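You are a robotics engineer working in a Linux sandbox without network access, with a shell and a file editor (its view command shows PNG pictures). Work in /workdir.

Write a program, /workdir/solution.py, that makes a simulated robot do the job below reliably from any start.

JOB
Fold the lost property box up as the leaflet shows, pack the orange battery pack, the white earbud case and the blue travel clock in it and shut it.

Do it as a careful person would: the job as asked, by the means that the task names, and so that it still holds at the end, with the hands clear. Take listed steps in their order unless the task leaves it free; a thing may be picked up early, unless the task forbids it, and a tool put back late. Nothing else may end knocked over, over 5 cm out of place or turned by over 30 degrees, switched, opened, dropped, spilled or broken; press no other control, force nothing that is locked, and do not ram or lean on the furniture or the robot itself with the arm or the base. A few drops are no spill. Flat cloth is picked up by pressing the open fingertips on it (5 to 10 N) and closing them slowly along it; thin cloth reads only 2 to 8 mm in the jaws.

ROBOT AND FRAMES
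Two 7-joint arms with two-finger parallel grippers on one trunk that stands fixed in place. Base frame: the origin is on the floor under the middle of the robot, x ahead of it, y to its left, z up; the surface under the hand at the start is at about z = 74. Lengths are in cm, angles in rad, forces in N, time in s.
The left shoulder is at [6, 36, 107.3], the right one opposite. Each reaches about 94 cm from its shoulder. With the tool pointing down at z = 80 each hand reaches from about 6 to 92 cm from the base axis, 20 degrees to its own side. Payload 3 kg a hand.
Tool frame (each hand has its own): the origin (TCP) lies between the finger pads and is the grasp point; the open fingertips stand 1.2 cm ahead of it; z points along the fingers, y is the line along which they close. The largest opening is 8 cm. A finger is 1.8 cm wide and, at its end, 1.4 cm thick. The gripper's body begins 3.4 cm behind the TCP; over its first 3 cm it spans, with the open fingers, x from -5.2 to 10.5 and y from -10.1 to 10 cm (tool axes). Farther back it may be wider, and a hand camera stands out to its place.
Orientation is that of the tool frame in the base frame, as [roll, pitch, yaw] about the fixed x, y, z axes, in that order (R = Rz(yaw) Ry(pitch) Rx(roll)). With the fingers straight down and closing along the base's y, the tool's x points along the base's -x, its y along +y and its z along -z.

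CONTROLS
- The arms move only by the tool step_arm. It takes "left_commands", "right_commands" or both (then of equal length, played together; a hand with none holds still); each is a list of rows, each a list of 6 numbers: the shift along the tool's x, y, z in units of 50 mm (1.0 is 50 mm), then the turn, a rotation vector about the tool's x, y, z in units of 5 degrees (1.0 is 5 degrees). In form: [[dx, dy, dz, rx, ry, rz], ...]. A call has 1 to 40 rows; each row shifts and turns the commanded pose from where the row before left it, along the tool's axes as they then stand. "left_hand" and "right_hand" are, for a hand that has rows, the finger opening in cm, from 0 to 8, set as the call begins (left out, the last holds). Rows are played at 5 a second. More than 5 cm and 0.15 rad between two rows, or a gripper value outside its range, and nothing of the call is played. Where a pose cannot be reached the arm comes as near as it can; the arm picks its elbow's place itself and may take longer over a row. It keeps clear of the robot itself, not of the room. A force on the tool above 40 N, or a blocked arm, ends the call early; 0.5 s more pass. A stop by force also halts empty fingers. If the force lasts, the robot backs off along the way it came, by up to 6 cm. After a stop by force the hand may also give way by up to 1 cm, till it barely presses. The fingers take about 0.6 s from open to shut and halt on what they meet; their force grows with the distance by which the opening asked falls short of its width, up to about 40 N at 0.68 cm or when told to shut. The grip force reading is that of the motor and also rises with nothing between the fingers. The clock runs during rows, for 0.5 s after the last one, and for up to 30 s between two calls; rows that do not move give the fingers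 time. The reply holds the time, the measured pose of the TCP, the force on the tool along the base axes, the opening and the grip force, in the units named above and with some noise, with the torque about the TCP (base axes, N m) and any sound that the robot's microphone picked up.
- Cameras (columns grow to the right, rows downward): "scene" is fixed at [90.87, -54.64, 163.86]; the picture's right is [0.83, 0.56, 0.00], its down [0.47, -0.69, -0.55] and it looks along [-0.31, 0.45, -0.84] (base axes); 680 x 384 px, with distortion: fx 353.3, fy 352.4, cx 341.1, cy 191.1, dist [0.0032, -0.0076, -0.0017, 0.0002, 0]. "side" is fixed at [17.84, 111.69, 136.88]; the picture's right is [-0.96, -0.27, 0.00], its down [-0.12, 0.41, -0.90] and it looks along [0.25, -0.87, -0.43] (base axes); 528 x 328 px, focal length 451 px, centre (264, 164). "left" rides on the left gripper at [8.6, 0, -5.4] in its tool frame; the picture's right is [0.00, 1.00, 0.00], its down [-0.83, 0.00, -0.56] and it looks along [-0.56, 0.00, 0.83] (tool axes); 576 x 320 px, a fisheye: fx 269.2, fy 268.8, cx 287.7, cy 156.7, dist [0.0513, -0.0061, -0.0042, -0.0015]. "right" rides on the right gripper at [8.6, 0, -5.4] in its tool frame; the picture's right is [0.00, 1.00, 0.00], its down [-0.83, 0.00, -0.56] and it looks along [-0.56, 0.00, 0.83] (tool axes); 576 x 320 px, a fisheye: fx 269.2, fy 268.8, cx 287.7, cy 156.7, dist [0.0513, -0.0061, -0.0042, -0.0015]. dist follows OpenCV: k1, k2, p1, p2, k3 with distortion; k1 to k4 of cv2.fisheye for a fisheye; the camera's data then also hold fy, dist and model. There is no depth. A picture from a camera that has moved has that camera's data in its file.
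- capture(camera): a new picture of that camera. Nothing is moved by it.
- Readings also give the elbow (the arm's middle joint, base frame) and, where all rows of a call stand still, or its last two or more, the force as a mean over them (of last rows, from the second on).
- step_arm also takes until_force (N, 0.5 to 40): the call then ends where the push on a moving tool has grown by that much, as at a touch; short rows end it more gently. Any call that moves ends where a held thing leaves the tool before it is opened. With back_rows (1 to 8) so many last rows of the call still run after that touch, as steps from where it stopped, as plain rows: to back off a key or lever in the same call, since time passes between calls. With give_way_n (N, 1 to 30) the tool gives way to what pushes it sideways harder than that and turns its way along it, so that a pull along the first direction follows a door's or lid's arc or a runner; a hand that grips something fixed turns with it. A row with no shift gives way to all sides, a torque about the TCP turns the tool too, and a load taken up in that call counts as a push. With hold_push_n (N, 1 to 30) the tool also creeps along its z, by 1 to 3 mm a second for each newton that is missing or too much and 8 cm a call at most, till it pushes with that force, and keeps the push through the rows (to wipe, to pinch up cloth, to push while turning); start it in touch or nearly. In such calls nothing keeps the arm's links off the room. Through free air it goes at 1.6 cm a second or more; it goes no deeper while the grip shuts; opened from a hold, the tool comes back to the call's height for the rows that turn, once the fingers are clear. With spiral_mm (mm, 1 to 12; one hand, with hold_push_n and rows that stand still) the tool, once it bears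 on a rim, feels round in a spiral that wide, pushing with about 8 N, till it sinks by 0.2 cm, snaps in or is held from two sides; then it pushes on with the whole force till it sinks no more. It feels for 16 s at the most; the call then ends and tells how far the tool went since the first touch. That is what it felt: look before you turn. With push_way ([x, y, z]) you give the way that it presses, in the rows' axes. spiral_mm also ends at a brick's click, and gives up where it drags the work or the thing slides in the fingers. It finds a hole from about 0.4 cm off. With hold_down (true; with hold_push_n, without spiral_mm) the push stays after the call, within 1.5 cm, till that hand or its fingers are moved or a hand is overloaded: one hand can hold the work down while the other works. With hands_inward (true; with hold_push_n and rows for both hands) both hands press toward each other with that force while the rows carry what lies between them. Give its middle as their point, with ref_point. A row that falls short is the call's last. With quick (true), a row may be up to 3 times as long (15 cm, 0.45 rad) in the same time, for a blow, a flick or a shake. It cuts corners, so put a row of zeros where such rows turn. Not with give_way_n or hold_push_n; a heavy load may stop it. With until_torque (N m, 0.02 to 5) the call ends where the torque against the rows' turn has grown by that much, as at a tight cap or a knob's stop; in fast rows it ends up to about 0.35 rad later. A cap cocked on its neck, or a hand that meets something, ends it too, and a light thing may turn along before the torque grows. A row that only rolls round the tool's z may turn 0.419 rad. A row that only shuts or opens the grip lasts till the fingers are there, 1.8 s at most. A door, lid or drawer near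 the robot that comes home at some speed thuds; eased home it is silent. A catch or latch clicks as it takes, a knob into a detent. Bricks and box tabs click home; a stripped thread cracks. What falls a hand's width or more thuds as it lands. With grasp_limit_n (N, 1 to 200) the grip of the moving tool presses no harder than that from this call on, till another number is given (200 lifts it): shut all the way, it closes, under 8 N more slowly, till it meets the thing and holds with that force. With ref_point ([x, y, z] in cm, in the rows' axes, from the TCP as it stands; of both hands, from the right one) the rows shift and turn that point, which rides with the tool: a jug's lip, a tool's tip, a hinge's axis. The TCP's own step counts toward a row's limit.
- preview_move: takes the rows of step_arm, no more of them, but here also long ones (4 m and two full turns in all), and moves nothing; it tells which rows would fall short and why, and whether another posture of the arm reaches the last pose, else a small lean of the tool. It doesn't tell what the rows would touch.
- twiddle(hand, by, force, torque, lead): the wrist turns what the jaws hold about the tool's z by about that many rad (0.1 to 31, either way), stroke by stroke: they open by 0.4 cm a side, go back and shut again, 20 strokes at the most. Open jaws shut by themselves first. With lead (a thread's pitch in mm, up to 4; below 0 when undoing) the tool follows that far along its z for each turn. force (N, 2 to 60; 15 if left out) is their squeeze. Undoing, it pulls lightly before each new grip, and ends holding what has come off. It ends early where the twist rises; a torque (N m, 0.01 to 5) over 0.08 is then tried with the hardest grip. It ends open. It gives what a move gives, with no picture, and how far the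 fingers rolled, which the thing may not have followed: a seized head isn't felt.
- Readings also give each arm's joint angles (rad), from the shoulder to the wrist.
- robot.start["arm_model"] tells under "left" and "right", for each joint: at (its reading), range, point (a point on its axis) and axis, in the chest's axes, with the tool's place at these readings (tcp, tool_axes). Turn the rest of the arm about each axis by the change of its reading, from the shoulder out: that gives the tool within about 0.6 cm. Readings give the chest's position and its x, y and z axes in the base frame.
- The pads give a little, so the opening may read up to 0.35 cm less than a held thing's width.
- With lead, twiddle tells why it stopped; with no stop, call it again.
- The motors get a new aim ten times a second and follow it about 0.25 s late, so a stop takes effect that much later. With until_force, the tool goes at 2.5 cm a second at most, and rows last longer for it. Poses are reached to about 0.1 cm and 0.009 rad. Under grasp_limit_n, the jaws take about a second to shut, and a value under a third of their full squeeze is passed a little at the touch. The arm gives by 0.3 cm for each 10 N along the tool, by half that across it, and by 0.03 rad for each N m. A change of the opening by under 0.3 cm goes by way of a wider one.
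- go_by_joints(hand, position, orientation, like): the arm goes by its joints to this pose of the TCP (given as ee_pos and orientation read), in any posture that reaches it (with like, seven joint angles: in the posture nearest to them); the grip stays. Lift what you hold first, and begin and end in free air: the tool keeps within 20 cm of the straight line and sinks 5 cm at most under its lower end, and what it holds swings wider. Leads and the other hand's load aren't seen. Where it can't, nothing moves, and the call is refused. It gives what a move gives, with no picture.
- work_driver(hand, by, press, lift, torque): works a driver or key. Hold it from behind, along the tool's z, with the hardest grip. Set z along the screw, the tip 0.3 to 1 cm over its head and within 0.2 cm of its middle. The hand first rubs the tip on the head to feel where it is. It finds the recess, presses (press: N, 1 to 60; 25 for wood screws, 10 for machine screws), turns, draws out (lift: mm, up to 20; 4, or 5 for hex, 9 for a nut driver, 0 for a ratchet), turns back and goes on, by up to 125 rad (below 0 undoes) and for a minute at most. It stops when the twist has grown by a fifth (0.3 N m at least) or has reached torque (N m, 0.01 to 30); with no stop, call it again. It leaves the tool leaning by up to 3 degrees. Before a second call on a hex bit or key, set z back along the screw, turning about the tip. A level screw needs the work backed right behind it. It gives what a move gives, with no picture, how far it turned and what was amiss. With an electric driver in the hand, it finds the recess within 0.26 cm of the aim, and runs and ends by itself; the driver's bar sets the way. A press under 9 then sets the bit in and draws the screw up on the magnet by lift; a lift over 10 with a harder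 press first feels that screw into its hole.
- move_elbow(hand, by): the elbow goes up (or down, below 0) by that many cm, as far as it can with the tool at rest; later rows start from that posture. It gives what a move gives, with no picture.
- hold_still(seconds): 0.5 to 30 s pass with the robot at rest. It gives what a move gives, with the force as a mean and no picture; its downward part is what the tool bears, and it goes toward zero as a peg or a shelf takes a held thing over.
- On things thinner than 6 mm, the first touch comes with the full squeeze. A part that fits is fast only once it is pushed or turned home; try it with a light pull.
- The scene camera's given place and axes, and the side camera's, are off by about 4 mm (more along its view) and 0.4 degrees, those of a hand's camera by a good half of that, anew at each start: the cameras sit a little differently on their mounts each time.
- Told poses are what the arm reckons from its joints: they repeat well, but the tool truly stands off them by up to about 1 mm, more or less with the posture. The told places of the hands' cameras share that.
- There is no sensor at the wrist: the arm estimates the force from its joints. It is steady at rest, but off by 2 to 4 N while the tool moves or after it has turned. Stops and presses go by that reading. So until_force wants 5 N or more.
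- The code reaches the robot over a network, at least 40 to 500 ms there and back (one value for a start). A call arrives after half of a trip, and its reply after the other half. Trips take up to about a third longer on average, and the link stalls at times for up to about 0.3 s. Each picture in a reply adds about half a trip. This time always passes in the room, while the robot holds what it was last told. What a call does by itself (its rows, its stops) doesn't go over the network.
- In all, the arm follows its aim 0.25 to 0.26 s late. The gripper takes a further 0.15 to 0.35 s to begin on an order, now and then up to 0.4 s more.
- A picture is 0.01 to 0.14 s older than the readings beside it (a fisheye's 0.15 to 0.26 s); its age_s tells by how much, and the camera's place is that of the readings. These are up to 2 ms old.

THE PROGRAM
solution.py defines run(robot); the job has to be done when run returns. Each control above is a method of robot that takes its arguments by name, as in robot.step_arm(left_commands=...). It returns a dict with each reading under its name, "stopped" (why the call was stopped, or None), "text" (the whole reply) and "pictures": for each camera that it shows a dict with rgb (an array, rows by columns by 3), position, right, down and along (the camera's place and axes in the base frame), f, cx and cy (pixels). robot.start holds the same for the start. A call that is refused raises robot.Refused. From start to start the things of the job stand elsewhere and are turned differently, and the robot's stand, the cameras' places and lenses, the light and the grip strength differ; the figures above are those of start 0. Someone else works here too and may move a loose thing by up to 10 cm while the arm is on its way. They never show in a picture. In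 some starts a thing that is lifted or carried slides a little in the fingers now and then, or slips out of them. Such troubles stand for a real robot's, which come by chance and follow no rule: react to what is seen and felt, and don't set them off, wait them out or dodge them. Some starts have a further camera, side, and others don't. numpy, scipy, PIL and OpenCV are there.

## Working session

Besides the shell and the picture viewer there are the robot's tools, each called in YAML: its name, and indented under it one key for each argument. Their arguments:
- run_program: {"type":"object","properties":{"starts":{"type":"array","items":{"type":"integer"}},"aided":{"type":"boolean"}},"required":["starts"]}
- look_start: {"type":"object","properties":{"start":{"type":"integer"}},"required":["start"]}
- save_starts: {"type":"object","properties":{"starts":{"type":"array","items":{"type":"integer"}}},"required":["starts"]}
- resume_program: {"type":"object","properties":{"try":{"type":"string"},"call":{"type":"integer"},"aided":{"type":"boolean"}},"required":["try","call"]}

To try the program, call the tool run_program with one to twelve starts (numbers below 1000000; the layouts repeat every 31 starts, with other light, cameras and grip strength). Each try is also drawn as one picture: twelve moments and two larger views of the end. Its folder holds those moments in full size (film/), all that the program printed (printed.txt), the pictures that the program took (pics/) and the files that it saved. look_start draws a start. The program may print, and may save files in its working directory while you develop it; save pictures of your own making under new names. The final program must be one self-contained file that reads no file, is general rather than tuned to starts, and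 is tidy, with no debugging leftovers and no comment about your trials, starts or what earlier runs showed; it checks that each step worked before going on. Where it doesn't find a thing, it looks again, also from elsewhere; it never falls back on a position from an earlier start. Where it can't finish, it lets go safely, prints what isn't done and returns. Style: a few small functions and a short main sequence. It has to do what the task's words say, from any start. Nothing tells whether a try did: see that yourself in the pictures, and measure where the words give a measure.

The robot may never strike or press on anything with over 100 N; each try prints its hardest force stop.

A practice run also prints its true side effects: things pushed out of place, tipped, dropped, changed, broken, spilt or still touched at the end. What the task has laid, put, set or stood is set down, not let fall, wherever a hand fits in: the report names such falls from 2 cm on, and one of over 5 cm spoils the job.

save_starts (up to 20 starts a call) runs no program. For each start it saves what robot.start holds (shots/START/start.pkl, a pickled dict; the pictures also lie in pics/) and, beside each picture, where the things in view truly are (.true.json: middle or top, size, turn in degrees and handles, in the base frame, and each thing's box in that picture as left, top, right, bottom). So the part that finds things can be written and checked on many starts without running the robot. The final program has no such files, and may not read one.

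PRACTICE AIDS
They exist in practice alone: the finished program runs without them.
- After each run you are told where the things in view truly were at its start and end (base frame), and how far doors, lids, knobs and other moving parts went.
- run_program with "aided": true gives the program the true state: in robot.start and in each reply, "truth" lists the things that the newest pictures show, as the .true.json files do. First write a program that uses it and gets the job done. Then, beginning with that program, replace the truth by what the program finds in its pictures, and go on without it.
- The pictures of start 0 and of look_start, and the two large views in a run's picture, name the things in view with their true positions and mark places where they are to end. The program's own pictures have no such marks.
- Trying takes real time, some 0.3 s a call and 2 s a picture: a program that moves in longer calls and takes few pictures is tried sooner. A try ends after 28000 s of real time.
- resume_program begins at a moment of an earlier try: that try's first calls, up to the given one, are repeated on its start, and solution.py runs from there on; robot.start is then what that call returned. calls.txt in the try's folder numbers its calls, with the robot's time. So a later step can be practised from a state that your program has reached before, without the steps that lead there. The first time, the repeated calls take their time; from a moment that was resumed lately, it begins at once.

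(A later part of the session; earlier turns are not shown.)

```bash
cd /workdir; cat src/c_see.py
```

```text
# ---------------------------------------------------------------- the shape of the box

def strip(half, v0, v1, half1=None):
    return [(-half, v0), (half, v0), (half1 or half, v1), (-(half1 or half), v1)]


def make_panels():
    """Each panel's parent, a point of its crease, its outward way and its outline, lying flat."""
    panels = {
        'floor': (None, (0, 0), (0, 1), strip(HALF_U, -HALF_V, HALF_V)),
        'front wall': ('floor', (0, HALF_V), (0, 1), strip(9.5, HALF_V, 13.65)),
        'wall top': ('front wall', (0, 13.65), (0, 1), strip(9.1, 13.65, 14.13)),
        'inner wall': ('wall top', (0, 14.13), (0, 1), strip(9.1, 14.13, 19.1)),
        'back wall': ('floor', (0, -HALF_V), (0, -1), strip(9.5, -HALF_V, -13.68)),
        'lid': ('back wall', (0, -13.68), (0, -1), strip(WING_U, -13.68, -29.88)),
        'flap': ('lid', (0, -29.88), (0, -1), strip(8.7, -29.88, -34.4, 7.6)),
    }
    wing = [(9.2, -14.2), (10.9, -15.0), (12.4, -16.7), (13.7, -19.1), (13.7, -27.8), (9.2, -29.4)]
    ear = [(9.75, 8.23), (14.7, 8.23), (14.7, 12.2), (13.7, 14.1), (9.75, 14.1)]
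    for s, side in SIDES.items():
        wall = [(9.6, -8.23), (14.8, -8.23), (14.8, 8.23), (9.6, 8.23)]
        panels[f'{side} side'] = ('floor', (s * HALF_U, 0), (s, 0), [(s * u, v) for u, v in wall])
        panels[f'{side} wing'] = ('lid', (s * WING_U, 0), (s, 0), [(s * u, v) for u, v in wing])
        for e, end in ENDS.items():
            panels[f'{side} {end} ear'] = (f'{side} side', (0, e * 8.23), (0, e), [(s * u, e * v) for u, v in ear])
    return panels


def rim(corners):
    """Points along an outline in the middle of the card's thickness, and the outline's way there."""
    points, ways = [], []
    for a, b in zip(corners, corners[1:] + corners[:1]):
        a, b = vec(*a, 0.1), vec(*b, 0.1)
        n = max(1, round(np.linalg.norm(b - a) / 0.7))
        points += [a + (b - a) * k / n for k in range(n)]
        ways += [unit(b - a) * (k > 0) for k in range(n)]
    return np.array(points), np.array(ways)


SIDES, ENDS = {-1: 'near', 1: 'far'}, {-1: 'back', 1: 'front'}
PANELS = make_panels()
RIMS = {name: rim(panel[3]) for name, panel in PANELS.items()}


def folded(angles):
    """Each panel's rim points, rim ways and normal in (u, v, h) with the creases at these angles."""
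    moves, shapes = {None: (np.eye(3), np.zeros(3))}, {}
    for name, (parent, spot, outward, _) in PANELS.items():
        R, pivot = spin(np.cross(vec(*outward, 0), Z), angles.get(name, 0)), vec(*spot, 0.1)
        P, shift = moves[parent]
        R, shift = moves[name] = P @ R, shift + P @ (pivot - R @ pivot)
        shapes[name] = RIMS[name][0] @ R.T + shift, RIMS[name][1] @ R.T, R[:, 2]
    return shapes


# ---------------------------------------------------------------- pictures

def sample(image, pixels):
    grid = np.atleast_2d(pixels[..., 0]).astype(np.float32), np.atleast_2d(pixels[..., 1]).astype(np.float32)
    out = cv2.remap(image, *grid, cv2.INTER_LINEAR)
    return out.reshape(pixels.shape[:-1] + image.shape[2:])


class View:
    """A picture with its camera. Colours are told as ratios to the colour of the table."""

    def __init__(self, picture, offset=(0,) * 6, tool=None, opening=8.0):
        self.data, self.offset = picture, np.array(offset, float)
        self.axes = np.column_stack([picture[key] for key in ('right', 'down', 'along')])
        self.rgb = picture['rgb'].astype(np.float32) + 3
        self.usable = np.zeros(self.rgb.shape[:2], np.float32)
        self.usable[2:-2, 2:-2] = self.rgb[2:-2, 2:-2].max(2) > 10
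        if tool is not None:
            self.hide_gripper(tool, opening)
        smooth = cv2.GaussianBlur(self.rgb, (0, 0), 0.9)
        ratio = np.log(smooth / self.table_colour(smooth))
        self.rgb /= self.table_colour(smooth)
        self.warm, self.red = ratio[..., 0] - ratio[..., 2], ratio[..., 0] - ratio[..., 1]
        self.light = ratio.mean(2)
        self.tone = np.dstack([self.light, self.warm])
        self.card = np.clip((self.warm - 0.12) / 0.26, 0, 1) * (self.warm < 0.95)

    def hide_gripper(self, tool, opening):
        for s in (-1, 1):
            finger = [(x, s * (opening / 2 + y), z) for x in (-1.3, 1.3) for z, out in ((1.5, 1.9), (-3.4, 3.4)) for y in (-0.3, out)]
            body = [(x, s * y, -3.2) for x in (-3, 2.6) for y in np.linspace(0, 10.5, 8)]
            for part in (finger, body):
                pixels = self.project(tool[0] + np.array(part) @ tool[1].T, np.zeros(6), 1.7)
                cv2.fillConvexPoly(self.usable, cv2.convexHull(pixels.astype(np.int32)), 0)

    def table_colour(self, smooth):
        pixels = self.project(level_grid((42, 84), (-60, 60), 0, 0.7)).reshape(-1, 2)
        colours = sample(smooth, pixels)[sample(self.usable, pixels) > 0.99]
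        if len(colours) < 50:
            colours = smooth[self.usable > 0]
        warm = np.log(colours[:, 0] / colours[:, 2])
        plain = colours[abs(warm - np.percentile(warm, 15)) < 0.1]
        return np.median(plain / plain.mean(1, keepdims=True), 0) * np.median(plain)

    def project(self, points, offset=None, widest=1.15):
        offset = self.offset if offset is None else offset
        local = ((points - self.data['position']) @ self.axes - offset[:3]) @ Rotation.from_rotvec(offset[3:], degrees=True).as_matrix()
        radius = np.hypot(local[..., 0], local[..., 1]) + 1e-9
        t = np.arctan2(radius, local[..., 2])
        k = np.r_[self.data.get('dist', []), np.zeros(5)]
        if self.data.get('model') == 'fisheye':
            bent = np.minimum(t, 1.2)
            out = t * (1 + sum(k[i] * bent ** (2 * i + 2) for i in range(4)))
        else:
            out = np.tan(np.minimum(t, widest))
            out = out * (1 + k[0] * np.minimum(out, 1.4) ** 2 + k[1] * np.minimum(out, 1.4) ** 4)
        scale = np.where(t < widest, out, 3.0) / radius
        focal = vec(self.data['f'], self.data.get('fy', self.data['f']))
        return local[..., :2] * scale[..., None] * focal + vec(self.data['cx'], self.data['cy'])

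    def flat(self, image, grid):
        """The image as it falls on a grid of points, and where it is seen at all."""
        pixels = self.project(grid)
        return sample(image, pixels), sample(self.usable, pixels) > 0.99

    def silhouette(self, box, shapes):
        mask = np.zeros(self.usable.shape, np.uint8)
        for points, _, _ in shapes.values():
            cv2.fillPoly(mask, [np.round(self.project(box.place(points)) * 16).astype(np.int32)], 255, cv2.LINE_AA, 4)
        return mask.astype(np.float32) / 255


def level_grid(xs, ys, height, density):
    """Points on a level plane; rows run with x and columns with y."""
    x, y = np.meshgrid(*(np.arange(a, b, 1 / density) for a, b in (xs, ys)), indexing='ij')
    return np.dstack([x, y, np.full_like(x, TABLE + height)])


PLAN_DENSITY = 2
PLAN = level_grid((20, 115), (-90, 90), 0, PLAN_DENSITY)


def take(arms, hand, offset):
    arms.wait(0.5)
    picture = arms.call('capture', camera=hand)['pictures'][hand]
    return View(picture, offset, arms.pose(hand), arms.width(hand))


def camera_over(frame, u, v, h, pitch=15, cam=180):
    return frame.pose(u, v, h, cam, -pitch * cos(cam), -pitch * sin(cam), CAMERA)


# ---------------------------------------------------------------- finding the table

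def first_line(views, grid):
    """A point of the first row of the grid along which the colour changes from end to end."""
    changes = []
    for view in views:
        colour, seen = view.flat(np.log(cv2.GaussianBlur(view.rgb, (0, 0), 0.8) + 0.05), grid)
        seen &= cv2.dilate(view.flat(view.warm, grid)[0], np.ones((7, 3))) < 0.36
        colour = cv2.blur(colour, (5, 1))
        changes.append(np.ma.array(np.linalg.norm(colour[4:] - colour[:-4], axis=2), mask=~(seen[4:] & seen[:-4])))
    changes = np.ma.hstack(changes)
    strength = np.ma.median(changes, 1).filled(0) * (changes.count(1) > 30)
    first = np.argmax(strength > max(0.045, 0.45 * strength.max()))
    return grid[2 + first + strength[first:first + 5].argmax(), 0]


def find_edge(views, box):
    """The x of the table's near edge."""
    return first_line(views, level_grid((25, box.origin[0]), (-44, 54), 0, 4)[::-1])[0]


def free_table(views, box, edge):
    """The cells of the plan that show bare table: plain ground that joins the blank without a line between."""
    across = level_grid((edge + 2, edge + 26), (44, 90), 0, 4).transpose(1, 0, 2)
    left, right = first_line(views[0::2], across)[1], first_line(views[1::2], across * vec(1, -1, 1))[1]
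    lines = seen = False
    for view in views:
        colour, visible = view.flat(cv2.GaussianBlur(np.log(view.rgb + 0.05), (0, 0), 1.2), PLAN)
        change = cv2.morphologyEx(colour, cv2.MORPH_GRADIENT, np.ones((3, 3))).max(2)
        visible = cv2.erode(visible.astype(np.uint8), np.ones((3, 3))) > 0
        lines, seen = lines | visible & (change > 0.1), seen | visible
    on_table = (PLAN[..., 0] > edge + 1) & (PLAN[..., 1] < left - 1) & (PLAN[..., 1] > right + 1)
    plain = cv2.morphologyEx((seen & ~lines & on_table).astype(np.uint8), cv2.MORPH_OPEN, np.ones((7, 7)))
    _, regions = cv2.connectedComponents(plain, connectivity=4)
    blank = footprint(box, folded({}), PLAN)
    beside = cv2.dilate(blank, np.ones((15, 15))) > blank
    return np.isin(regions, regions[beside]) & (plain > 0)


# ---------------------------------------------------------------- finding the box

def footprint(box, shapes, grid):
    mask = np.zeros(grid.shape[:2], np.uint8)
    cell = grid[1, 0, 0] - grid[0, 0, 0]
    for points, _, _ in shapes.values():
        cells = (box.place(points) - grid[0, 0])[:, 1::-1] / cell
        cv2.fillPoly(mask, [np.round(cells * 16).astype(np.int32)], 1, cv2.LINE_8, 4)
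    return mask


def search_box(views, angles, courses):
    """The place and course at which the box's outline best covers the card seen from above."""
    grid = level_grid((-10, 140), (-105, 105), 0.2, 1.5)
    votes, count = 0, 0
    for view in views:
        card, seen = view.flat(view.card, grid)
        votes, count = votes + (2 * card - 1) * seen, count + seen
    votes = (votes / np.maximum(count, 1)).astype(np.float32)
    window, shapes, best = level_grid((-40, 40), (-40, 40), 0, 1.5), folded(angles), (-np.inf, None)
    for course in courses:
        inside = footprint(Frame((0, 0), course), shapes, window)
        template = 2.0 * inside - cv2.dilate(inside, np.ones((7, 7), np.uint8))
        _, score, _, (column, row) = cv2.minMaxLoc(cv2.matchTemplate(votes, template.astype(np.float32), cv2.TM_CCORR))
        if score > best[0]:
            best = score, Frame(grid[row, column] - window[0, 0], course)
    return best[1]


def match_rim(view, box, shapes, trusted, span):
    """Pairs points of the box's outline with the card's edge, sought within `span` pixels."""
    points, ways = (np.vstack([shapes[name][i] for name in trusted]) for i in (0, 1))
    normals = np.vstack([np.tile(shapes[name][2], (len(shapes[name][0]), 1)) for name in trusted])
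    pixels = view.project(box.place(points))
    along = view.project(box.place(points + ways * 0.2)) - pixels
    length = np.linalg.norm(along, axis=1)
    out = along[:, ::-1] * vec(1, -1) / (length[:, None] + 1e-9)
    mask = view.silhouette(box, shapes)
    sense = sample(mask, pixels - 3.5 * out) - sample(mask, pixels + 3.5 * out)
    out *= np.sign(sense)[:, None]
    face = ((view.project(box.place(points + normals * 0.1)) - pixels) * out).sum(1)
    points = points + normals * 0.1 * np.sign(face)[:, None]
    keep = (abs(sense) > 0.95) & (length > 0.4) & (sample(view.usable, pixels) > 0.99)
    points, pixels, out = points[keep], pixels[keep], out[keep]
    if not keep.any():
        return points, pixels, out, 0
    steps = np.arange(-span - 5, span + 5.1, 0.5)
    lines = pixels[:, None] + steps[:, None] * out[:, None]
    card, seen = sample(view.card, lines), sample(view.usable, lines)
    brown = sample(view.rgb[..., 0] - view.rgb[..., 2], lines)
    drop = cv2.filter2D(card, -1, np.r_[np.ones(7), 0, -np.ones(7)][None] / 7)
    at = 10 + (drop - 0.01 * abs(steps))[:, 10:-10].argmax(1)
    each = np.arange(len(at))
    around = (each[:, None], at[:, None] + np.arange(-9, 10))
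    inner, outer = brown[around][:, :4].mean(1), brown[around][:, -4:].mean(1)
    shift = steps[at] + 5.5 * ((brown[around][:, 4:-4].mean(1) - outer) / np.maximum(inner - outer, 0.05) - 0.5)
    found = (drop[each, at] > 0.55) & (seen[around].min(1) > 0.99)
    return points[found], (pixels + shift[:, None] * out)[found], out[found], len(at)


def fit_box(views, box, angles, trusted, calibrate=False):
    """Refines the box's place, and with `calibrate` the seat of the views' camera on its mount.

    Returns the box and the share of its outline that was found where it should be.
    """
    shapes = folded(angles)
    for span in (20, 10, 4, 3):
        matches = [match_rim(view, box, shapes, trusted, span) for view in views]
        if sum(len(match[0]) for match in matches) < 15:
            return box, 0.0

        def errors(x):
            moved = Frame(box.origin[:2] + x[:2], box.course + x[2])
            offset = x[3:] if calibrate else None
            return np.concatenate([((view.project(moved.place(points), offset) - edges) * out).sum(1)
                                   for view, (points, edges, out, _) in zip(views, matches)])

        def with_prior(x):
            return np.r_[errors(x), x[:3] * 0.05, x[3:] * 2]

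        start = np.r_[np.zeros(3), views[0].offset if calibrate else []]
        x = least_squares(with_prior, start, loss='cauchy', f_scale=span / 4, diff_step=None).x
        share = (abs(errors(x)) < 2).sum() / sum(match[3] for match in matches)
        box = Frame(box.origin[:2] + x[:2], box.course + x[2])
        for view in views if calibrate else ():
            view.offset = x[3:]
    return box, share


def edge_strength(view, box, shape):
    """How strongly the picture changes across a panel's outline, summed along it."""
    pixels = view.project(box.place(shape[0]))
    along = view.project(box.place(shape[0] + shape[1] * 0.2)) - pixels
    across = along[:, ::-1] * vec(1, -1) / (np.linalg.norm(along, axis=1, keepdims=True) + 0.3)
    change = np.linalg.norm(sample(view.tone, pixels + 1.5 * across) - sample(view.tone, pixels - 1.5 * across), axis=1)
    return (np.minimum(change, 0.3) * (sample(view.usable, pixels) > 0.99)).sum()


def crease_angle(views, box, angles, name, candidates):
    """The angle of one crease at which its panel's outline best follows the edges in the pictures."""
    shapes = [folded({**angles, name: angle})[name] for angle in candidates]
    return float(candidates[np.argmax([sum(edge_strength(view, box, shape) for view in views) for shape in shapes])])


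# ---------------------------------------------------------------- finding the things

def thing_colour(view, name):
    if 'orange' in name:
        return (view.warm > 0.85) & (view.red > 0.33)
    if 'blue' in name:
        return view.warm < -0.28
    plain = (abs(view.warm) < 0.2) * view.usable
    level = cv2.blur(view.light * plain, (151, 151)) / (cv2.blur(plain, (151, 151)) + 1e-3)
    return (view.light - level > 0.17) & (view.warm > -0.12) & (view.warm < 0.26)


def find_thing(view, name, xs, ys, floor=0.0):
    """The best match for the thing within the bounds: (misfit, middle, course of its length)."""
    length, width, height = THINGS[name]
    colour = cv2.morphologyEx(thing_colour(view, name).astype(np.uint8), cv2.MORPH_OPEN, np.ones((3, 3), np.uint8))
    colour = cv2.morphologyEx(colour, cv2.MORPH_CLOSE, np.ones((5, 5), np.uint8))
    top, foot = level_grid(xs, ys, floor + height - 0.25, 5), level_grid(xs, ys, floor + 0.35, 5)
    found = []
    for contour in cv2.findContours(colour, cv2.RETR_EXTERNAL, cv2.CHAIN_APPROX_SIMPLE)[0]:
        if not 100 < cv2.contourArea(cv2.convexHull(contour)) < 40000:
            continue
        blob = cv2.fillConvexPoly(np.zeros(colour.shape, np.float32), cv2.convexHull(contour), 1)
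        cells = np.argwhere((view.flat(blob, top)[0] > 0.5) & (view.flat(blob, foot)[0] > 0.5)).astype(np.float32)
        if len(cells) < 150:
            continue
        middle, size, angle = cv2.minAreaRect(cells)
        ring = (cv2.dilate(blob, np.ones((15, 15))) - cv2.dilate(blob, np.ones((7, 7)))) * view.usable > 0
        misfit = abs(max(size) / 5 - length) + abs(min(size) / 5 - width)
        misfit += 6 * colour[ring].sum() / (ring.sum() + 1) + 4 * max(0, 0.9 - len(cells) / (size[0] * size[1] + 1))
        misfit += 20 * (1 - view.usable[cv2.dilate(blob, np.ones((5, 5))) > 0].mean())
        found.append((misfit, top[0, 0] * vec(1, 1, 0) + vec(middle[0] / 5, middle[1] / 5, TABLE), angle + 90 * (size[0] < size[1])))
    return min(found, key=lambda match: match[0], default=(np.inf, None, None))
```

```bash
cd /workdir; cat src/d_steps.py
```

```text
# ---------------------------------------------------------------- handling the card

class Hinge:
    """A point on a panel's crease, and the edge of a shut hand's fingertips that works the panel."""

    def __init__(self, box, u, v, outward, cam, lv=0):
        self.box, self.spot, self.cam, self.lv = box, vec(u, v), cam, lv
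        self.outward = vec(cos(outward), sin(outward))
        self.toe = (-0.9 * cos(outward - cam), 0, 1.2)

    def pose(self, out, h, lean):
        lu, lv = self.outward * lean
        return self.box.pose(*(self.spot + self.outward * out), h, self.cam, lu, lv + self.lv, self.toe)

    def arc(self, angle, radius, lean):
        """On the panel's underside when the panel is folded up by that angle."""
        return self.pose(radius * cos(angle) + 0.1 * sin(angle), 0.1 + radius * sin(angle) - 0.1 * cos(angle), lean)


def hold_down(arms, hand, box, u, v, *attitude):
    arms.go(hand, arms.raised(hand), box.pose(u, v, 9, *attitude), grip=0)
    arms.go(hand, box.pose(u, v, 1.0, *attitude))
    arms.press(hand, 25, hold_down=True)


def ease_up(arms, hand):
    arms.go(hand, arms.shifted(hand, Z * 2.5), step=0.3)
    arms.go(hand, arms.raised(hand, 12))


def pinch(arms, hand, pose_at, height, opening, thickness):
    """Comes down over an upright wall and grips it."""
    arms.go(hand, arms.raised(hand), pose_at(9), grip=opening)
    arms.go(hand, pose_at(height))
    width = arms.grip(hand, 0, grasp_limit_n=200)
    if not thickness[0] < width < thickness[1]:
        raise Trouble(f'the {hand} hand holds {width:.2f} cm where it expected a wall')


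def pinch_side(arms, hand, box, side, end, flare=0):
    def pose_at(h):
        return box.pose(side * (HALF_U + (h - 0.1) * tan(flare)), 5.8 * end, h, 180 - 90 * end, flare * side, 22 * end)
    pinch(arms, hand, pose_at, 3.2, 4.5, (0.05, 0.5))


def pinch_front(arms, box):
    pinch(arms, box.front, lambda h: box.pose(0, 8.2, h), 3.0, 4, (0.4, 1.0))


def let_go(arms, hand, opening=4):
    arms.grip(hand, opening)
    arms.go(hand, arms.raised(hand, 12))


def tipping(arms, hand, box, u, angle):
    """The path of a hand that holds the box and tips it about the line at u on the table."""
    axis = np.cross(Z, box.axes[:, 0] * np.sign(u))
    return [turned(arms.aim[hand], box.point(u, 0), axis, t) for t in np.linspace(0, angle, 2 + int(angle / 3))]


def reach_under(arms, hand, hinge, length):
    """Brings the fingertips under a panel that stands out over the table's edge."""
    arms.go(hand, arms.raised(hand), hinge.pose(length + 1.8, 9, 25), hinge.pose(length + 1.8, -2.3, 25),
            hinge.pose(length - 0.8, -2.3, 25), grip=0)


def crease(arms, hand, hinge, length, over, overhanging, lean=10):
    """Folds a panel well past upright and keeps it there a while, since it springs back."""
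    def pose(out, h):
        return hinge.pose(out, h, lean * np.clip(1 - out / (length - 1.3), 0, 1))

    def arc(t):
        radius = length - 1.2
        return pose(radius * cos(t) + 0.1 * sin(t), 0.1 + radius * sin(t) - 0.1 * cos(t))

    if overhanging:
        reach_under(arms, hand, hinge, length)
        rise = [hinge.arc(t, length - np.interp(t, [0, 90], [0.8, 1.2]), np.interp(t, [0, 90], [25, lean]))
                for t in range(-15, 91, 15)]
    else:
        arms.go(hand, arms.raised(hand), pose(length + 0.8, 9), pose(length + 0.8, 0.45), grip=0)
        rise = [pose((length - 0.1) * cos(t), max(0.45, length * sin(t) - 1.1)) for t in range(15, 86, 10)]
    arms.go(hand, *rise, step=1.5)
    arms.go(hand, *map(arc, np.linspace(90, over, 9)), step=1.0)
    arms.wait(5)
    arms.go(hand, *map(arc, np.linspace(over, 70, 7)), pose(length - 1.3, length - 1), pose(length - 1.3, 10), step=1.5)


def leaning_in(hand, point, cam):
    """A pose with the fingertips on the point, leaning toward the shoulder where it is far out."""
    away = (point - shoulder(hand))[:2]
    lean = min(25.0, max(0.0, np.linalg.norm(away) - REACH) * 2.8)
    return BASE.pose(point[0], point[1], point[2] - TABLE, cam, *(-unit(away) * lean))


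def drag_spot(hand, box, goal, v, edge):
    def room(u):
        ends = [frame.point(u, v) for frame in (box, goal)]
        return min(min(p[0] - edge, REACH + 3 - np.linalg.norm(p - shoulder(hand))) for p in ends) - 0.3 * abs(u)
    return max(range(-6, 7, 2), key=room), v


def drag(arms, box, goal, edge):
    """Slides the flat blank to the goal under a fingertip of each hand."""
    spots = {box.front: drag_spot(box.front, box, goal, 11, edge), box.back: drag_spot(box.back, box, goal, -22, edge)}

    def poses(frame, h):
        return {hand: leaning_in(hand, frame.point(*spot, h), 180) for hand, spot in spots.items()}

    arms.both({hand: [arms.raised(hand, 15), poses(box, 14)[hand], poses(box, 0.8)[hand]] for hand in spots}, grip=0)
    arms.play({hand: arms.way(hand, pose, step=0.1) for hand, pose in poses(box, -0.1).items()}, pressing=True)
    n = 2 + int(max(np.linalg.norm(box.point(*spot) - goal.point(*spot)) for spot in spots.values()) / 0.8)
    path = [poses(box.toward(goal, k / n), -0.1) for k in range(1, n + 1)]
    arms.play({hand: [step[hand] for step in path] for hand in spots}, pressing=True)
    arms.both({hand: [arms.shifted(hand, Z * 3)] for hand in spots})


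def carry_box(arms, hand, box, goal):
    """Slides the box to the goal by the wall that the hand holds."""
    angle, shift = wrap(goal.course - box.course), goal.origin - box.origin
    n = 2 + int(max(np.linalg.norm(shift), abs(angle)) / 2)
    path = []
    for k in range(1, n + 1):
        share = (1 - cos(180 * k / n)) / 2
        p, R = turned(arms.aim[hand], box.origin, Z, angle * share)
        path.append((p + shift * share + Z * 0.15 * min(1, 5 * share, 5 - 5 * share), R))
    arms.play({hand: path})


# ---------------------------------------------------------------- the folds

def start_far_side(arms, box, angle):
    """Holds the far side flat and lifts the rest, so that the side stays a little off the table."""
    front, back = box.front, box.back
    arms.both({front: [arms.raised(front), box.pose(-10, 14, 13, 90)], back: [arms.raised(back), box.pose(10, -14, 13, 230)]})
    hinge, length = Hinge(box, HALF_U, 3, 180, 0), 2 * HALF_U + WALL
    reach_under(arms, front, hinge, length)
    hold_down(arms, back, box, HALF_U + 2.7, -7, 250, 10, -8)
    lift = [hinge.arc(t, length - 0.8, 25) for t in np.linspace(-4, angle, 14)]
    arms.go(front, *lift)
    arms.wait(3)
    arms.go(front, *lift[:3:-1], hinge.pose(length + 3, 2, 25))
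    ease_up(arms, back)


def fold_side(arms, box, side, over):
    """Side 1 is the far one, side -1 the near one, which stands out over the table's edge."""
    holder, worker = (box.front, box.back)[::side]
    arms.both({worker: [arms.raised(worker), box.pose(15 * side, -13 * side, 12, 90 + 90 * side)],
               holder: [arms.raised(holder), box.pose(-7 * side, 15 * side, 12, 180 - 90 * side)]})
    hold_down(arms, holder, box, *{1: (-7, 6, 90, 12, 13), -1: (6, -7.5, 270, 0, -18)}[side])
    crease(arms, worker, Hinge(box, HALF_U * side, -7.3 * side, 90 - 90 * side, 90 + 90 * side, -3 * side), WALL, over, side < 0)
    ease_up(arms, holder)


def fold_ear(arms, box, side, end, over):
    """Swings an ear in while the other hand steadies the side that it hangs on."""
    worker, holder = (box.front, box.back)[::end]
    cam = 180 - 70 * end

    def pose(t, gap, h=3.0):
        facing = cos(cam) * side * cos(t) + sin(cam) * end * sin(t)
        off = gap + 0.1 + 0.9 * abs(facing) + 1.8 * math.sqrt(max(0, 1 - facing ** 2))
        return box.pose(side * (9.85 - 4 * sin(t) + off * cos(t)), end * (8.03 + 4 * cos(t) + off * sin(t)), h, cam, 0, 10 * end)

    arms.go(worker, arms.raised(worker), pose(-25, 1.5, 10), grip=0)
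    pinch_side(arms, holder, box, side, -end, 5)
    arms.go(worker, pose(-25, 1.5))
    arms.go(worker, *[pose(t, 0) for t in np.linspace(-12, over, 14)], step=1.2)
    arms.wait(5)
    arms.go(worker, *[pose(t, 0.3) for t in np.linspace(over, 55, 7)], step=1.5)
    arms.go(worker, arms.raised(worker, 12))
    let_go(arms, holder)


def scoop(arms, hand, holder, box, hinge, length):
    """The holder tips the box, so that the other hand gets under the end of a flat panel."""
    up = tipping(arms, holder, box, -HALF_U, 18)
    arms.go(hand, arms.raised(hand, 12), hinge.pose(length + 3, 12, 28), hinge.pose(length + 3, 2.6, 28), grip=0)
    arms.play({holder: up})
    arms.go(hand, hinge.pose(length - 1.2, 2.6, 28))
    arms.play({holder: up[::-1]})


def raise_front_wall(arms, box):
    hinge = Hinge(box, 7, HALF_V, 90, 90)
    scoop(arms, box.front, box.back, box, hinge, 10.65)
    arms.go(box.front, *[hinge.arc(t, 9.75 - t / 180, 28 - t / 9) for t in range(22, 93, 7)], step=1.5)
    arms.wait(3)
    arms.go(box.front, hinge.pose(9, 9, 10), step=1.5)


def roll_inner_wall(arms, box):
    """One finger backs the front wall while the other rolls the inner wall over and down."""
    def pose(v, h, lean, opening=5.6):
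        return box.pose(-1, v, h, 180, 0, lean, (0, (opening - 0.4) / 2, 1.2))

    hand = box.front
    arms.go(hand, arms.raised(hand, 13), pose(26, 12, 20), pose(26, 3.3, 43), grip=5.6)
    for place in ((18, 3.3, 43), (15, 4.6, 43), (12, 4.8, 43), (10, 4.5, 43), (8.65, 4.2, 43), (8.65, 3.9, 31), (8.65, 3.6, 20)):
        arms.go(hand, pose(*place), step=1.0, turn=4)
    for place in ((8.65, 3.1, 15, 5.1), (8.65, 2.6, 10, 4.6), (8.65, 2.2, 7, 4.0), (8.65, 1.9, 5, 3.4),
                  (8.65, 1.9, 2, 2.6), (8.6, 1.9, 0, 1.8), (8.6, 1.9, 0, 1.1)):
        path = [between(hand, arms.aim[hand], pose(*place), share) for share in (1 / 3, 2 / 3, 1, 1)]
        arms.play({hand: path}, place[3], grasp_limit_n=25)
    arms.grip(hand, 0.62)


def press_tabs_home(arms, box):
    """With the fingers astride the double wall, the palm presses the wall's top down."""
    hand = box.front
    arms.go(hand, box.pose(-1, 8.2, 1.35), step=0.2)
    arms.press(hand, 22, 12)
    arms.go(hand, arms.shifted(hand, Z * 0.1))
    let_go(arms, hand, 3)


def raise_back_wall(arms, box):
    """Swings the back wall up with the lid on it. The front hand holds the front wall."""
    hinge, length = Hinge(box, 6, -HALF_V, 270, 270), 25.95
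    scoop(arms, box.back, box.front, box, hinge, length)
    sweep = [hinge.arc(t, length - 1.3 - t / 75, min(43, 28 + t * 14 / 90)) for t in np.linspace(10, 110, 11)]
    arms.go(box.back, *sweep, step=2)
    arms.wait(2)
    arms.go(box.back, *sweep[:0:-1], hinge.pose(30, 11, 35), hinge.pose(30, 26, 30), step=2)


def fold_flap(arms, box, rise):
    """Grips the flap of the raised lid and folds it while laying the lid back on the table."""
    def pose(rise, angle, out=2.8):
        v = -HALF_V - 21.35 * cos(rise) - out * cos(rise + angle)
        return box.pose(0, v, 0.1 + 21.35 * sin(rise) + out * sin(rise + angle), 180, 0, rise + angle - 90)

    hand = box.back
    arms.go(hand, pose(rise, 0, 8), grip=8)
    arms.go(hand, pose(rise, 0))
    if arms.grip(hand, 0) < 0.05:
        raise Trouble('the flap is not between the fingers')
    arms.go(hand, *[pose(rise + (2 - rise) * k, 120 * k) for k in np.linspace(0, 1, 12)])
    arms.wait(5)
    arms.go(hand, pose(2, 105), pose(2, 90), pose(2, 75))
    arms.grip(hand, 5)
    arms.go(hand, pose(2, 75, 9), arms.raised(hand, 14))


def start_far_wing(arms, box, angle):
    """Holds the far wing flat and tips the box, so that the wing stays a little off the table."""
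    pinch_front(arms, box)
    hold_down(arms, box.back, box, WING_U + 2.3, WING_V, 250, 10, -8)
    up = tipping(arms, box.front, box, 9.5, angle)
    arms.play({box.front: up})
    arms.wait(3)
    arms.play({box.front: up[::-1]})
    ease_up(arms, box.back)
    let_go(arms, box.front)


def fold_wing(arms, box, side, over):
    front, back = box.front, box.back
    cam = 90 + 90 * side
    arms.both({back: [arms.raised(back, 13), box.pose(13 * side, WING_V - 12, 14, cam)],
               front: [arms.raised(front, 13), box.pose(-6.5 * side, WING_V + 13, 13, 110)]})
    hold_down(arms, front, box, *{1: (-6.5, -16.1, 110, -10, 5), -1: (7, -16, 100, 6, 10)}[side])
    crease(arms, back, Hinge(box, WING_U * side, WING_V - 3, 90 - 90 * side, cam, -3), WING, over, side < 0, 16 - 3 * side)
    ease_up(arms, front)


def lid_point(angle, out, off=0.0):
    """(v, h) on the lid when it has swung by that angle; the back wall stands up first."""
    wall = min(90, 0.76 * angle)
    return vec(-HALF_V - 5.23 * cos(wall) - out * cos(angle) - off * sin(angle),
               0.1 + 5.23 * sin(wall) + out * sin(angle) - off * cos(angle))


def behind_lid(box, angle, gap=0.1):
    lu = np.interp(angle, [130, 157], [0, 8])
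    out, lean = np.interp(angle, [72, 100, 135], [10, 12, 12.5]), np.interp(angle, [100, 150, 170], [42, 35, 31])
    return box.pose(2, *lid_point(angle, out, gap), 270, lu, -lean, TOE)


def swing_lid(arms, box):
    """The front hand lifts the lid by its flap; the back hand takes it over and swings it on."""
    def on_flap(angle, out=2.9):
        way = angle + np.interp(angle, [2, 30], [88, 68])
        return box.pose(-3, *(lid_point(angle, LID) + out * vec(-cos(way), sin(way))), 180, 0, way - 90, (0, 0, 0))

    def before_wall(gap):
        return box.pose(0, 8.65 + gap, 4.2, 90, 0, 30, TOE)

    front, back = box.front, box.back
    arms.aside(back)
    arms.go(front, arms.raised(front, 15), on_flap(2, 13), grip=8)
    arms.go(front, on_flap(2))
    if arms.grip(front, 0) < 0.05:
        raise Trouble('the flap is not between the fingers')
    arms.go(front, *map(on_flap, np.linspace(2, 80, 13)))
    arms.go(back, behind_lid(box, 80, 14), behind_lid(box, 80, 0.3), grip=0)
    arms.grip(front, 3)
    arms.go(front, on_flap(80, 10))
    arms.go(front, box.pose(0, 14, 22, 135, 0, 30), box.pose(0, 14, 12, 90, 0, 30), before_wall(3), before_wall(0), grip=7)
    arms.go(back, *[behind_lid(box, t) for t in np.linspace(80, 135, 10)], step=2)
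    arms.go(front, before_wall(6))


def tuck_flap(arms, box):
    """The front hand bends the flap in while the back hand lowers the lid."""
    def toe(v, h):
        return box.pose(-1.5, v, h, 90, -10, 36, TOE)

    front, back = box.front, box.back
    arms.go(front, toe(16, 10), grip=0)
    arms.go(back, *[behind_lid(box, t) for t in np.linspace(135, 157, 6)], step=2)
    arms.go(front, toe(11, 9.8), toe(9, 9.2), toe(7.5, 8.6), toe(6.2, 8.4), step=0.7)
    angles, marks = np.linspace(157, 167, 8), [157, 164, 167]
    arms.play({back: [behind_lid(box, t) for t in angles],
               front: [toe(np.interp(t, marks, [6.2, 6.6, 7.0]), np.interp(t, marks, [8.4, 7.3, 7.0])) for t in angles]})
    arms.go(front, toe(19, 13))
    arms.go(back, *[behind_lid(box, t) for t in np.linspace(167, 171, 4)])
    ease_up(arms, back)


def press_lid(arms, box):
    hand = box.front
    arms.go(hand, arms.raised(hand, 14), box.pose(0, 5.8, 13, 90), box.pose(0, 5.8, 9, 90), grip=0)
    arms.go(hand, box.pose(0, 5.8, 5.35, 90), step=0.2)
    arms.wait(2)
    ease_up(arms, hand)
```

```bash
cd /workdir; cat src/e_main.py
```

```text
# ---------------------------------------------------------------- what is known

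TRAY = ['floor', 'near side', 'far side', 'front wall']
COVER = ['back wall', 'lid', 'flap', 'near wing', 'far wing']
PACKING = {'white earbud case': (4.5, 1.8), 'blue travel clock': (-4.5, 1.8), 'orange battery pack': (0, -3.6)}


class Job:
    """The table, the box and the things as they were last seen."""

    def __init__(self, robot):
        self.arms = Arms(robot)
        self.offsets = {hand: np.zeros(6) for hand in HANDS}
        self.angles, self.trusted, self.things = {}, list(PANELS), {}
        self.box = self.edge = self.free = self.views = None

    def take(self, hand):
        return take(self.arms, hand, self.offsets[hand])

    def take_both(self, poses):
        self.arms.both({hand: [self.arms.raised(hand, 15)] for hand in HANDS})
        self.arms.both({hand: [pose] for hand, pose in poses.items()}, grip=8)
        self.views = [self.take(hand) for hand in HANDS]
        for hand in HANDS:
            self.arms.untwist(hand)
        return self.views

    def look(self, middle=-5):
        """Finds the box anew with the cameras of both hands."""
        for height in (31, 42):
            box = self.box
            self.take_both({box.front: camera_over(box, -6, middle + 17, height), box.back: camera_over(box, -6, middle - 17, height)})
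            found, share = fit_box(self.views, box, self.angles, self.trusted)
            if share < 0.7:
                guess = search_box(self.views, self.angles, box.course + np.arange(-40, 41, 4))
                found, share = max((found, share), fit_box(self.views, guess, self.angles, self.trusted), key=lambda fit: fit[1])
            if share > 0.4:
                self.box = found
                return
        raise Unfinished('the box is not to be seen')

    def angle(self, name, least=0, most=110):
        self.angles[name] = crease_angle(self.views, self.box, self.angles, name, np.arange(least, most + 1, 2))
        return self.angles[name]

    def achieve(self, what, act, done, middle=-5, tries=3):
        """Acts and looks until the look shows that it is done."""
        for n in range(tries):
            try:
                act(n)
            except Trouble as trouble:
                print(f'{what}: {trouble}')
                self.arms.back_off()
            self.look(middle)
            if done():
                return
        raise Unfinished(f'could not {what}')


def survey(job):
    """Finds the blank, the table's edge, the free places on the table and the things."""
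    views = []
    for x, y, h in ((37, 28, 48), (54, 22, 42), (46, 36, 44), (44, 16, 50)):
        views += job.take_both({hand: camera_over(BASE, x, y * SIDE[hand], h) for hand in HANDS})
        if len(views) > 2:
            fits = [fit_box(views, search_box(views, {}, course + np.arange(-60, 61, 4)), {}, job.trusted) for course in (90, 270)]
            job.box, share = max(fits, key=lambda fit: fit[1])
            if share > 0.5:
                break
    else:
        raise Unfinished('the flat box is not to be seen')
    job.edge = find_edge(views[:2], job.box)
    job.free = free_table(views, job.box, job.edge)
    for name in THINGS:
        misfit, middle, course = spot(job, views, name)
        if misfit < 4:
            job.things[name] = Frame(middle, course)


def calibrate(job):
    """Learns how each hand's camera sits on its mount from three views of the flat blank."""
    box = job.box
    places = [{box.front: (u, 12 + turn / 12, h, 15, 180 - turn), box.back: (u, -24 - turn / 12, h, 15, 180 + turn)}
              for u, h, turn in ((-5, 34, 0), (0, 24, 45), (-2, 30, 85))]
    pairs = [job.take_both({hand: camera_over(box, *place) for hand, place in both.items()}) for both in places]
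    for hand, views in zip(HANDS, zip(*pairs)):
        if fit_box(views, box, {}, job.trusted, calibrate=True)[1] > 0.7:
            job.offsets[hand] = views[0].offset


# ---------------------------------------------------------------- the things

def spot(job, views, name):
    return min((find_thing(view, name, (job.edge - 2, job.edge + 55), (-80, 80)) for view in views), key=lambda match: match[0])


def nearer_hand(point):
    return 'left' if point[1] > 0 else 'right'


def look_at_thing(job, hand, name, point, height=27):
    away = point - shoulder(hand)
    beyond = max(0, np.linalg.norm(away) - 68)
    x, y, _ = point - unit(away) * beyond - X * 6
    job.arms.go(hand, job.arms.raised(hand, 15))
    job.arms.go(hand, camera_over(BASE, x, y, height, max(-10, 15 - 1.5 * beyond)), grip=8)
    misfit, middle, course = find_thing(job.take(hand), name, point[0] + vec(-18, 18), point[1] + vec(-18, 18))
    return Frame(middle, course) if misfit < 2 else None


def locate(job, name):
    """Looks for the thing where it was last seen and then all over the table. Returns the hand over it."""
    places = [job.things[name].origin] if name in job.things else []
    places += [BASE.point(job.edge + x, y) for y in (-36, -12, 36, 12, -58, 58) for x in (10, 28)]
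    for place in places:
        hand = nearer_hand(place)
        job.arms.aside(*[other for other in HANDS if other != hand])
        for _ in range(4):
            thing = look_at_thing(job, hand, name, place)
            if thing is None:
                break
            job.things[name], moved, place = thing, np.linalg.norm(thing.origin - place), thing.origin
            if moved < 2.5:
                return hand
    raise Unfinished(f'the {name} is not to be seen')


def pick(job, name):
    """Grips the thing across its width. Returns the hand and the thing's frame."""
    arms, (length, width, _) = job.arms, THINGS[name]
    hand = locate(job, name)
    middle = job.things[name].origin
    cam = wrap(job.things[name].course, 180, 90 if length == width else 180)
    arms.go(hand, leaning_in(hand, middle + Z * 9, cam), leaning_in(hand, middle + Z * 3.2, cam), grip=7.6)
    arms.go(hand, leaning_in(hand, middle + Z * 0.35, cam), step=0.4, until_force=12)
    if abs(arms.grip(hand, 0, grasp_limit_n=30) - width) > 0.6:
        raise Trouble(f'the {name} is not gripped across its width')
    return hand, Frame(middle, cam)


def move_thing(job, name, goal_of, height):
    """Carries the thing at that height to the frame that `goal_of` gives for the hand, and sets it down."""
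    arms = job.arms
    hand, thing = pick(job, name)
    goal, sink = goal_of(hand)
    p, R = turned(arms.aim[hand], thing.origin, Z, wrap(goal.course - thing.course))
    p = p + goal.origin - thing.origin
    arms.go(hand, arms.shifted(hand, Z * 2), step=0.5)
    arms.go(hand, arms.shifted(hand, Z * (height - 2)), (p + Z * height, R), step=2)
    job.things[name] = goal
    if arms.width(hand) < THINGS[name][1] - 1:
        raise Trouble(f'the {name} has slipped out')
    arms.go(hand, (p + Z * 2.5, R))
    arms.go(hand, (p + Z * sink, R), step=0.3)
    arms.grip(hand, arms.width(hand) + 0.9, grasp_limit_n=200)
    arms.go(hand, arms.raised(hand, 12))


def work_place(job):
    """Where the blank is folded: its near side stands out over the table's edge."""
    mirror = job.box.mirror
    return Frame((job.edge + 10, -mirror * (1 + (job.edge - 35) / 4)), 90 * mirror)


def work_area(job):
    """For each cell of the table, how far it is from all that the box and the fingers will sweep."""
    goal, swept = work_place(job), 0
    for share in np.linspace(0, 1, 9):
        swept = swept | footprint(job.box.toward(goal, share), folded({}), PLAN)
    u, v, _ = np.moveaxis((PLAN - goal.origin) @ goal.axes, 2, 0)
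    swept |= (u < 14) & (v > -35) & (v < 38) | (u < 18) & (v > -15) & (v < 38)
    return cv2.distanceTransform(1 - swept, cv2.DIST_L2, 5) / PLAN_DENSITY


def parking_place(job, hand, name):
    """The nearest free place outside the work area, with room for the fingers and the hand above them."""
    def widened(cells, x, y):
        return cv2.dilate(cells.astype(np.uint8), np.ones((x * PLAN_DENSITY, y * PLAN_DENSITY), np.uint8)) > 0

    taken, clutter = ~job.free | (work_area(job) < 0.5), ~job.free & (PLAN[..., 0] > job.edge + 35)
    for other, thing in job.things.items():
        distance = np.linalg.norm(PLAN - thing.origin, axis=2)
        taken |= (distance < THINGS[other][0] / 2 + 1) & (other != name)
        clutter &= distance > 8
    reach = np.linalg.norm(PLAN - shoulder(hand), axis=2)
    cost = np.linalg.norm(PLAN - job.things[name].origin, axis=2) + 5 * np.maximum(0, reach - REACH)
    cost[widened(taken, 10, 9) | widened(clutter, 8, 22) | (reach > REACH + 3)] = np.inf
    if np.isinf(cost.min()):
        raise Unfinished(f'there is no free place for the {name}')
    return Frame(PLAN.reshape(-1, 3)[cost.argmin()], 180), 0.1


def in_the_way(job, name):
    thing, (length, width, _) = job.things[name], THINGS[name]
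    corners = np.array([thing.point(u * width / 2, v * length / 2) for u in (-1, 0, 1) for v in (-1, 0, 1)])
    cells = np.round((corners - PLAN[0, 0])[:, :2] * PLAN_DENSITY).astype(int)
    far_out = np.linalg.norm(thing.origin - shoulder(nearer_hand(thing.origin))) > REACH + 3.5
    return far_out or work_area(job)[cells[:, 0], cells[:, 1]].min() < 0.1


def clear_the_table(job):
    for name in THINGS:
        if name not in job.things:
            locate(job, name)
    for name in THINGS:
        for _ in range(5):
            if not in_the_way(job, name):
                break
            try:
                move_thing(job, name, lambda hand: parking_place(job, hand, name), 3.5)
            except Trouble as trouble:
                print(f'moving the {name} aside: {trouble}')
                job.arms.back_off()
                locate(job, name)
        else:
            raise Unfinished(f'could not move the {name} aside')


def is_packed(job, name):
    middle = job.box.origin
    for view in job.views:
        misfit, place, _ = find_thing(view, name, middle[0] + vec(-12, 12), middle[1] + vec(-12, 12), 0.2)
        if misfit < 3 and np.all(abs((place - middle) @ job.box.axes)[:2] < vec(HALF_U, HALF_V) - 1.5):
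            return True
    return False


def pack(job):
    slide_box(job, job.edge + 11, 2)
    for name, (u, v) in PACKING.items():
        def goal_of(hand):
            return Frame(job.box.point(u, v), heading(-job.box.axes[:, 0])), 0.65
        job.achieve(f'pack the {name}', lambda n: move_thing(job, name, goal_of, 6.5), lambda: is_packed(job, name), 0, 5)


# ---------------------------------------------------------------- the steps of the leaflet

def bring_blank(job):
    goal = work_place(job)
    job.look()
    job.achieve('slide the blank to the edge', lambda n: drag(job.arms, job.box, goal, job.edge),
                lambda: job.box.near(goal, 2, 2) and abs(job.box.origin[0] - goal.origin[0]) < 0.7, tries=7)
    calibrate(job)
    job.look()


def slide_box(job, x, y):
    goal = Frame((x, y * job.box.mirror), 90 * job.box.mirror)

    def act(n):
        job.arms.aside(job.box.back)
        pinch_front(job.arms, job.box)
        carry_box(job.arms, job.box.front, job.box, goal)
        let_go(job.arms, job.box.front)
        job.box = goal

    if not job.box.near(goal, 0.8, 2):
        job.achieve('slide the box', act, lambda: job.box.near(goal, 0.8, 2))


def fold_sides(job):
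    job.trusted = ['front wall', 'inner wall'] + COVER
    job.angles['far side'] = 15
    job.achieve('lift the far side', lambda n: start_far_side(job.arms, job.box, 35 + 5 * n), lambda: job.angle('far side', 0, 40) > 7)
    for side, name in SIDES.items():
        job.angles[f'{name} side'] = 90
        job.achieve(f'fold the {name} side up', lambda n: fold_side(job.arms, job.box, side, 160 + 4 * n),
                    lambda: job.angle(f'{name} side') > 84)


def fold_ears(job):
    for side, end, over, least in ((1, -1, 163, 87), (-1, -1, 163, 87), (-1, 1, 147, 76), (1, 1, 147, 76)):
        name = f'{SIDES[side]} {ENDS[end]} ear'
        job.angles[name] = 90
        job.achieve(f'fold the {name} in', lambda n: fold_ear(job.arms, job.box, side, end, over + 5 * n), lambda: job.angle(name) > least)


def fold_front(job):
    def act(n):
        job.arms.aside(job.box.front)
        pinch_side(job.arms, job.box.back, job.box, 1, -1)
        raise_front_wall(job.arms, job.box)
        roll_inner_wall(job.arms, job.box)
        let_go(job.arms, job.box.back)
        job.arms.aside(job.box.back)
        press_tabs_home(job.arms, job.box)

    job.trusted = TRAY + COVER
    job.angles.update({'front wall': 90, 'wall top': 90, 'inner wall': 90})
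    job.achieve('roll the front wall over', act, lambda: job.angle('front wall') > 80)


def fold_back(job):
    def act(n):
        pinch_front(job.arms, job.box)
        raise_back_wall(job.arms, job.box)
        fold_flap(job.arms, job.box, 42)
        let_go(job.arms, job.box.front)

    slide_box(job, job.edge + 10, 20 - 0.3 * (job.edge - 35))
    job.trusted = TRAY
    job.angles['flap'] = 68
    job.achieve('fold the back wall and the flap', act, lambda: job.angle('flap') > 45, -12)


def fold_wings(job):
    job.angles['far wing'] = 10
    job.achieve('lift the far wing', lambda n: start_far_wing(job.arms, job.box, 39 + 4 * n), lambda: job.angle('far wing', 0, 40) > 6, -12)
    for side, name in SIDES.items():
        job.angles[f'{name} wing'] = 94
        job.achieve(f'fold the {name} wing', lambda n: fold_wing(job.arms, job.box, side, 160 + 4 * n),
                    lambda: job.angle(f'{name} wing') > 88, -12)


def shut(job):
    def act(n):
        swing_lid(job.arms, job.box)
        tuck_flap(job.arms, job.box)

    slide_box(job, min(job.edge + 14, 66), 17)
    job.angles.update({'back wall': 90, 'lid': 85, 'flap': 90})
    job.achieve('close the lid', act, lambda: True, 0)
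    job.achieve('press the lid shut', lambda n: press_lid(job.arms, job.box), lambda: True, 0)


STEPS = [
    ('finding the box and the things', survey),
    ('making room', clear_the_table),
    ('bringing the blank to the edge', bring_blank),
    ('the sides', fold_sides),
    ('the ears', fold_ears),
    ('the front wall', fold_front),
    ('the back wall and the flap', fold_back),
    ('the wings', fold_wings),
    ('packing', pack),
    ('shutting the lid', shut),
]


def run(robot):
    job = Job(robot)
    for n, (_, step) in enumerate(STEPS):
        try:
            step(job)
        except (Trouble, Unfinished) as reason:
            print(f'Stopped: {reason}. Not done: ' + ', '.join(what for what, _ in STEPS[n:]) + '.')
            job.arms.back_off()
            return
    print('The box is folded, packed and shut.')
```

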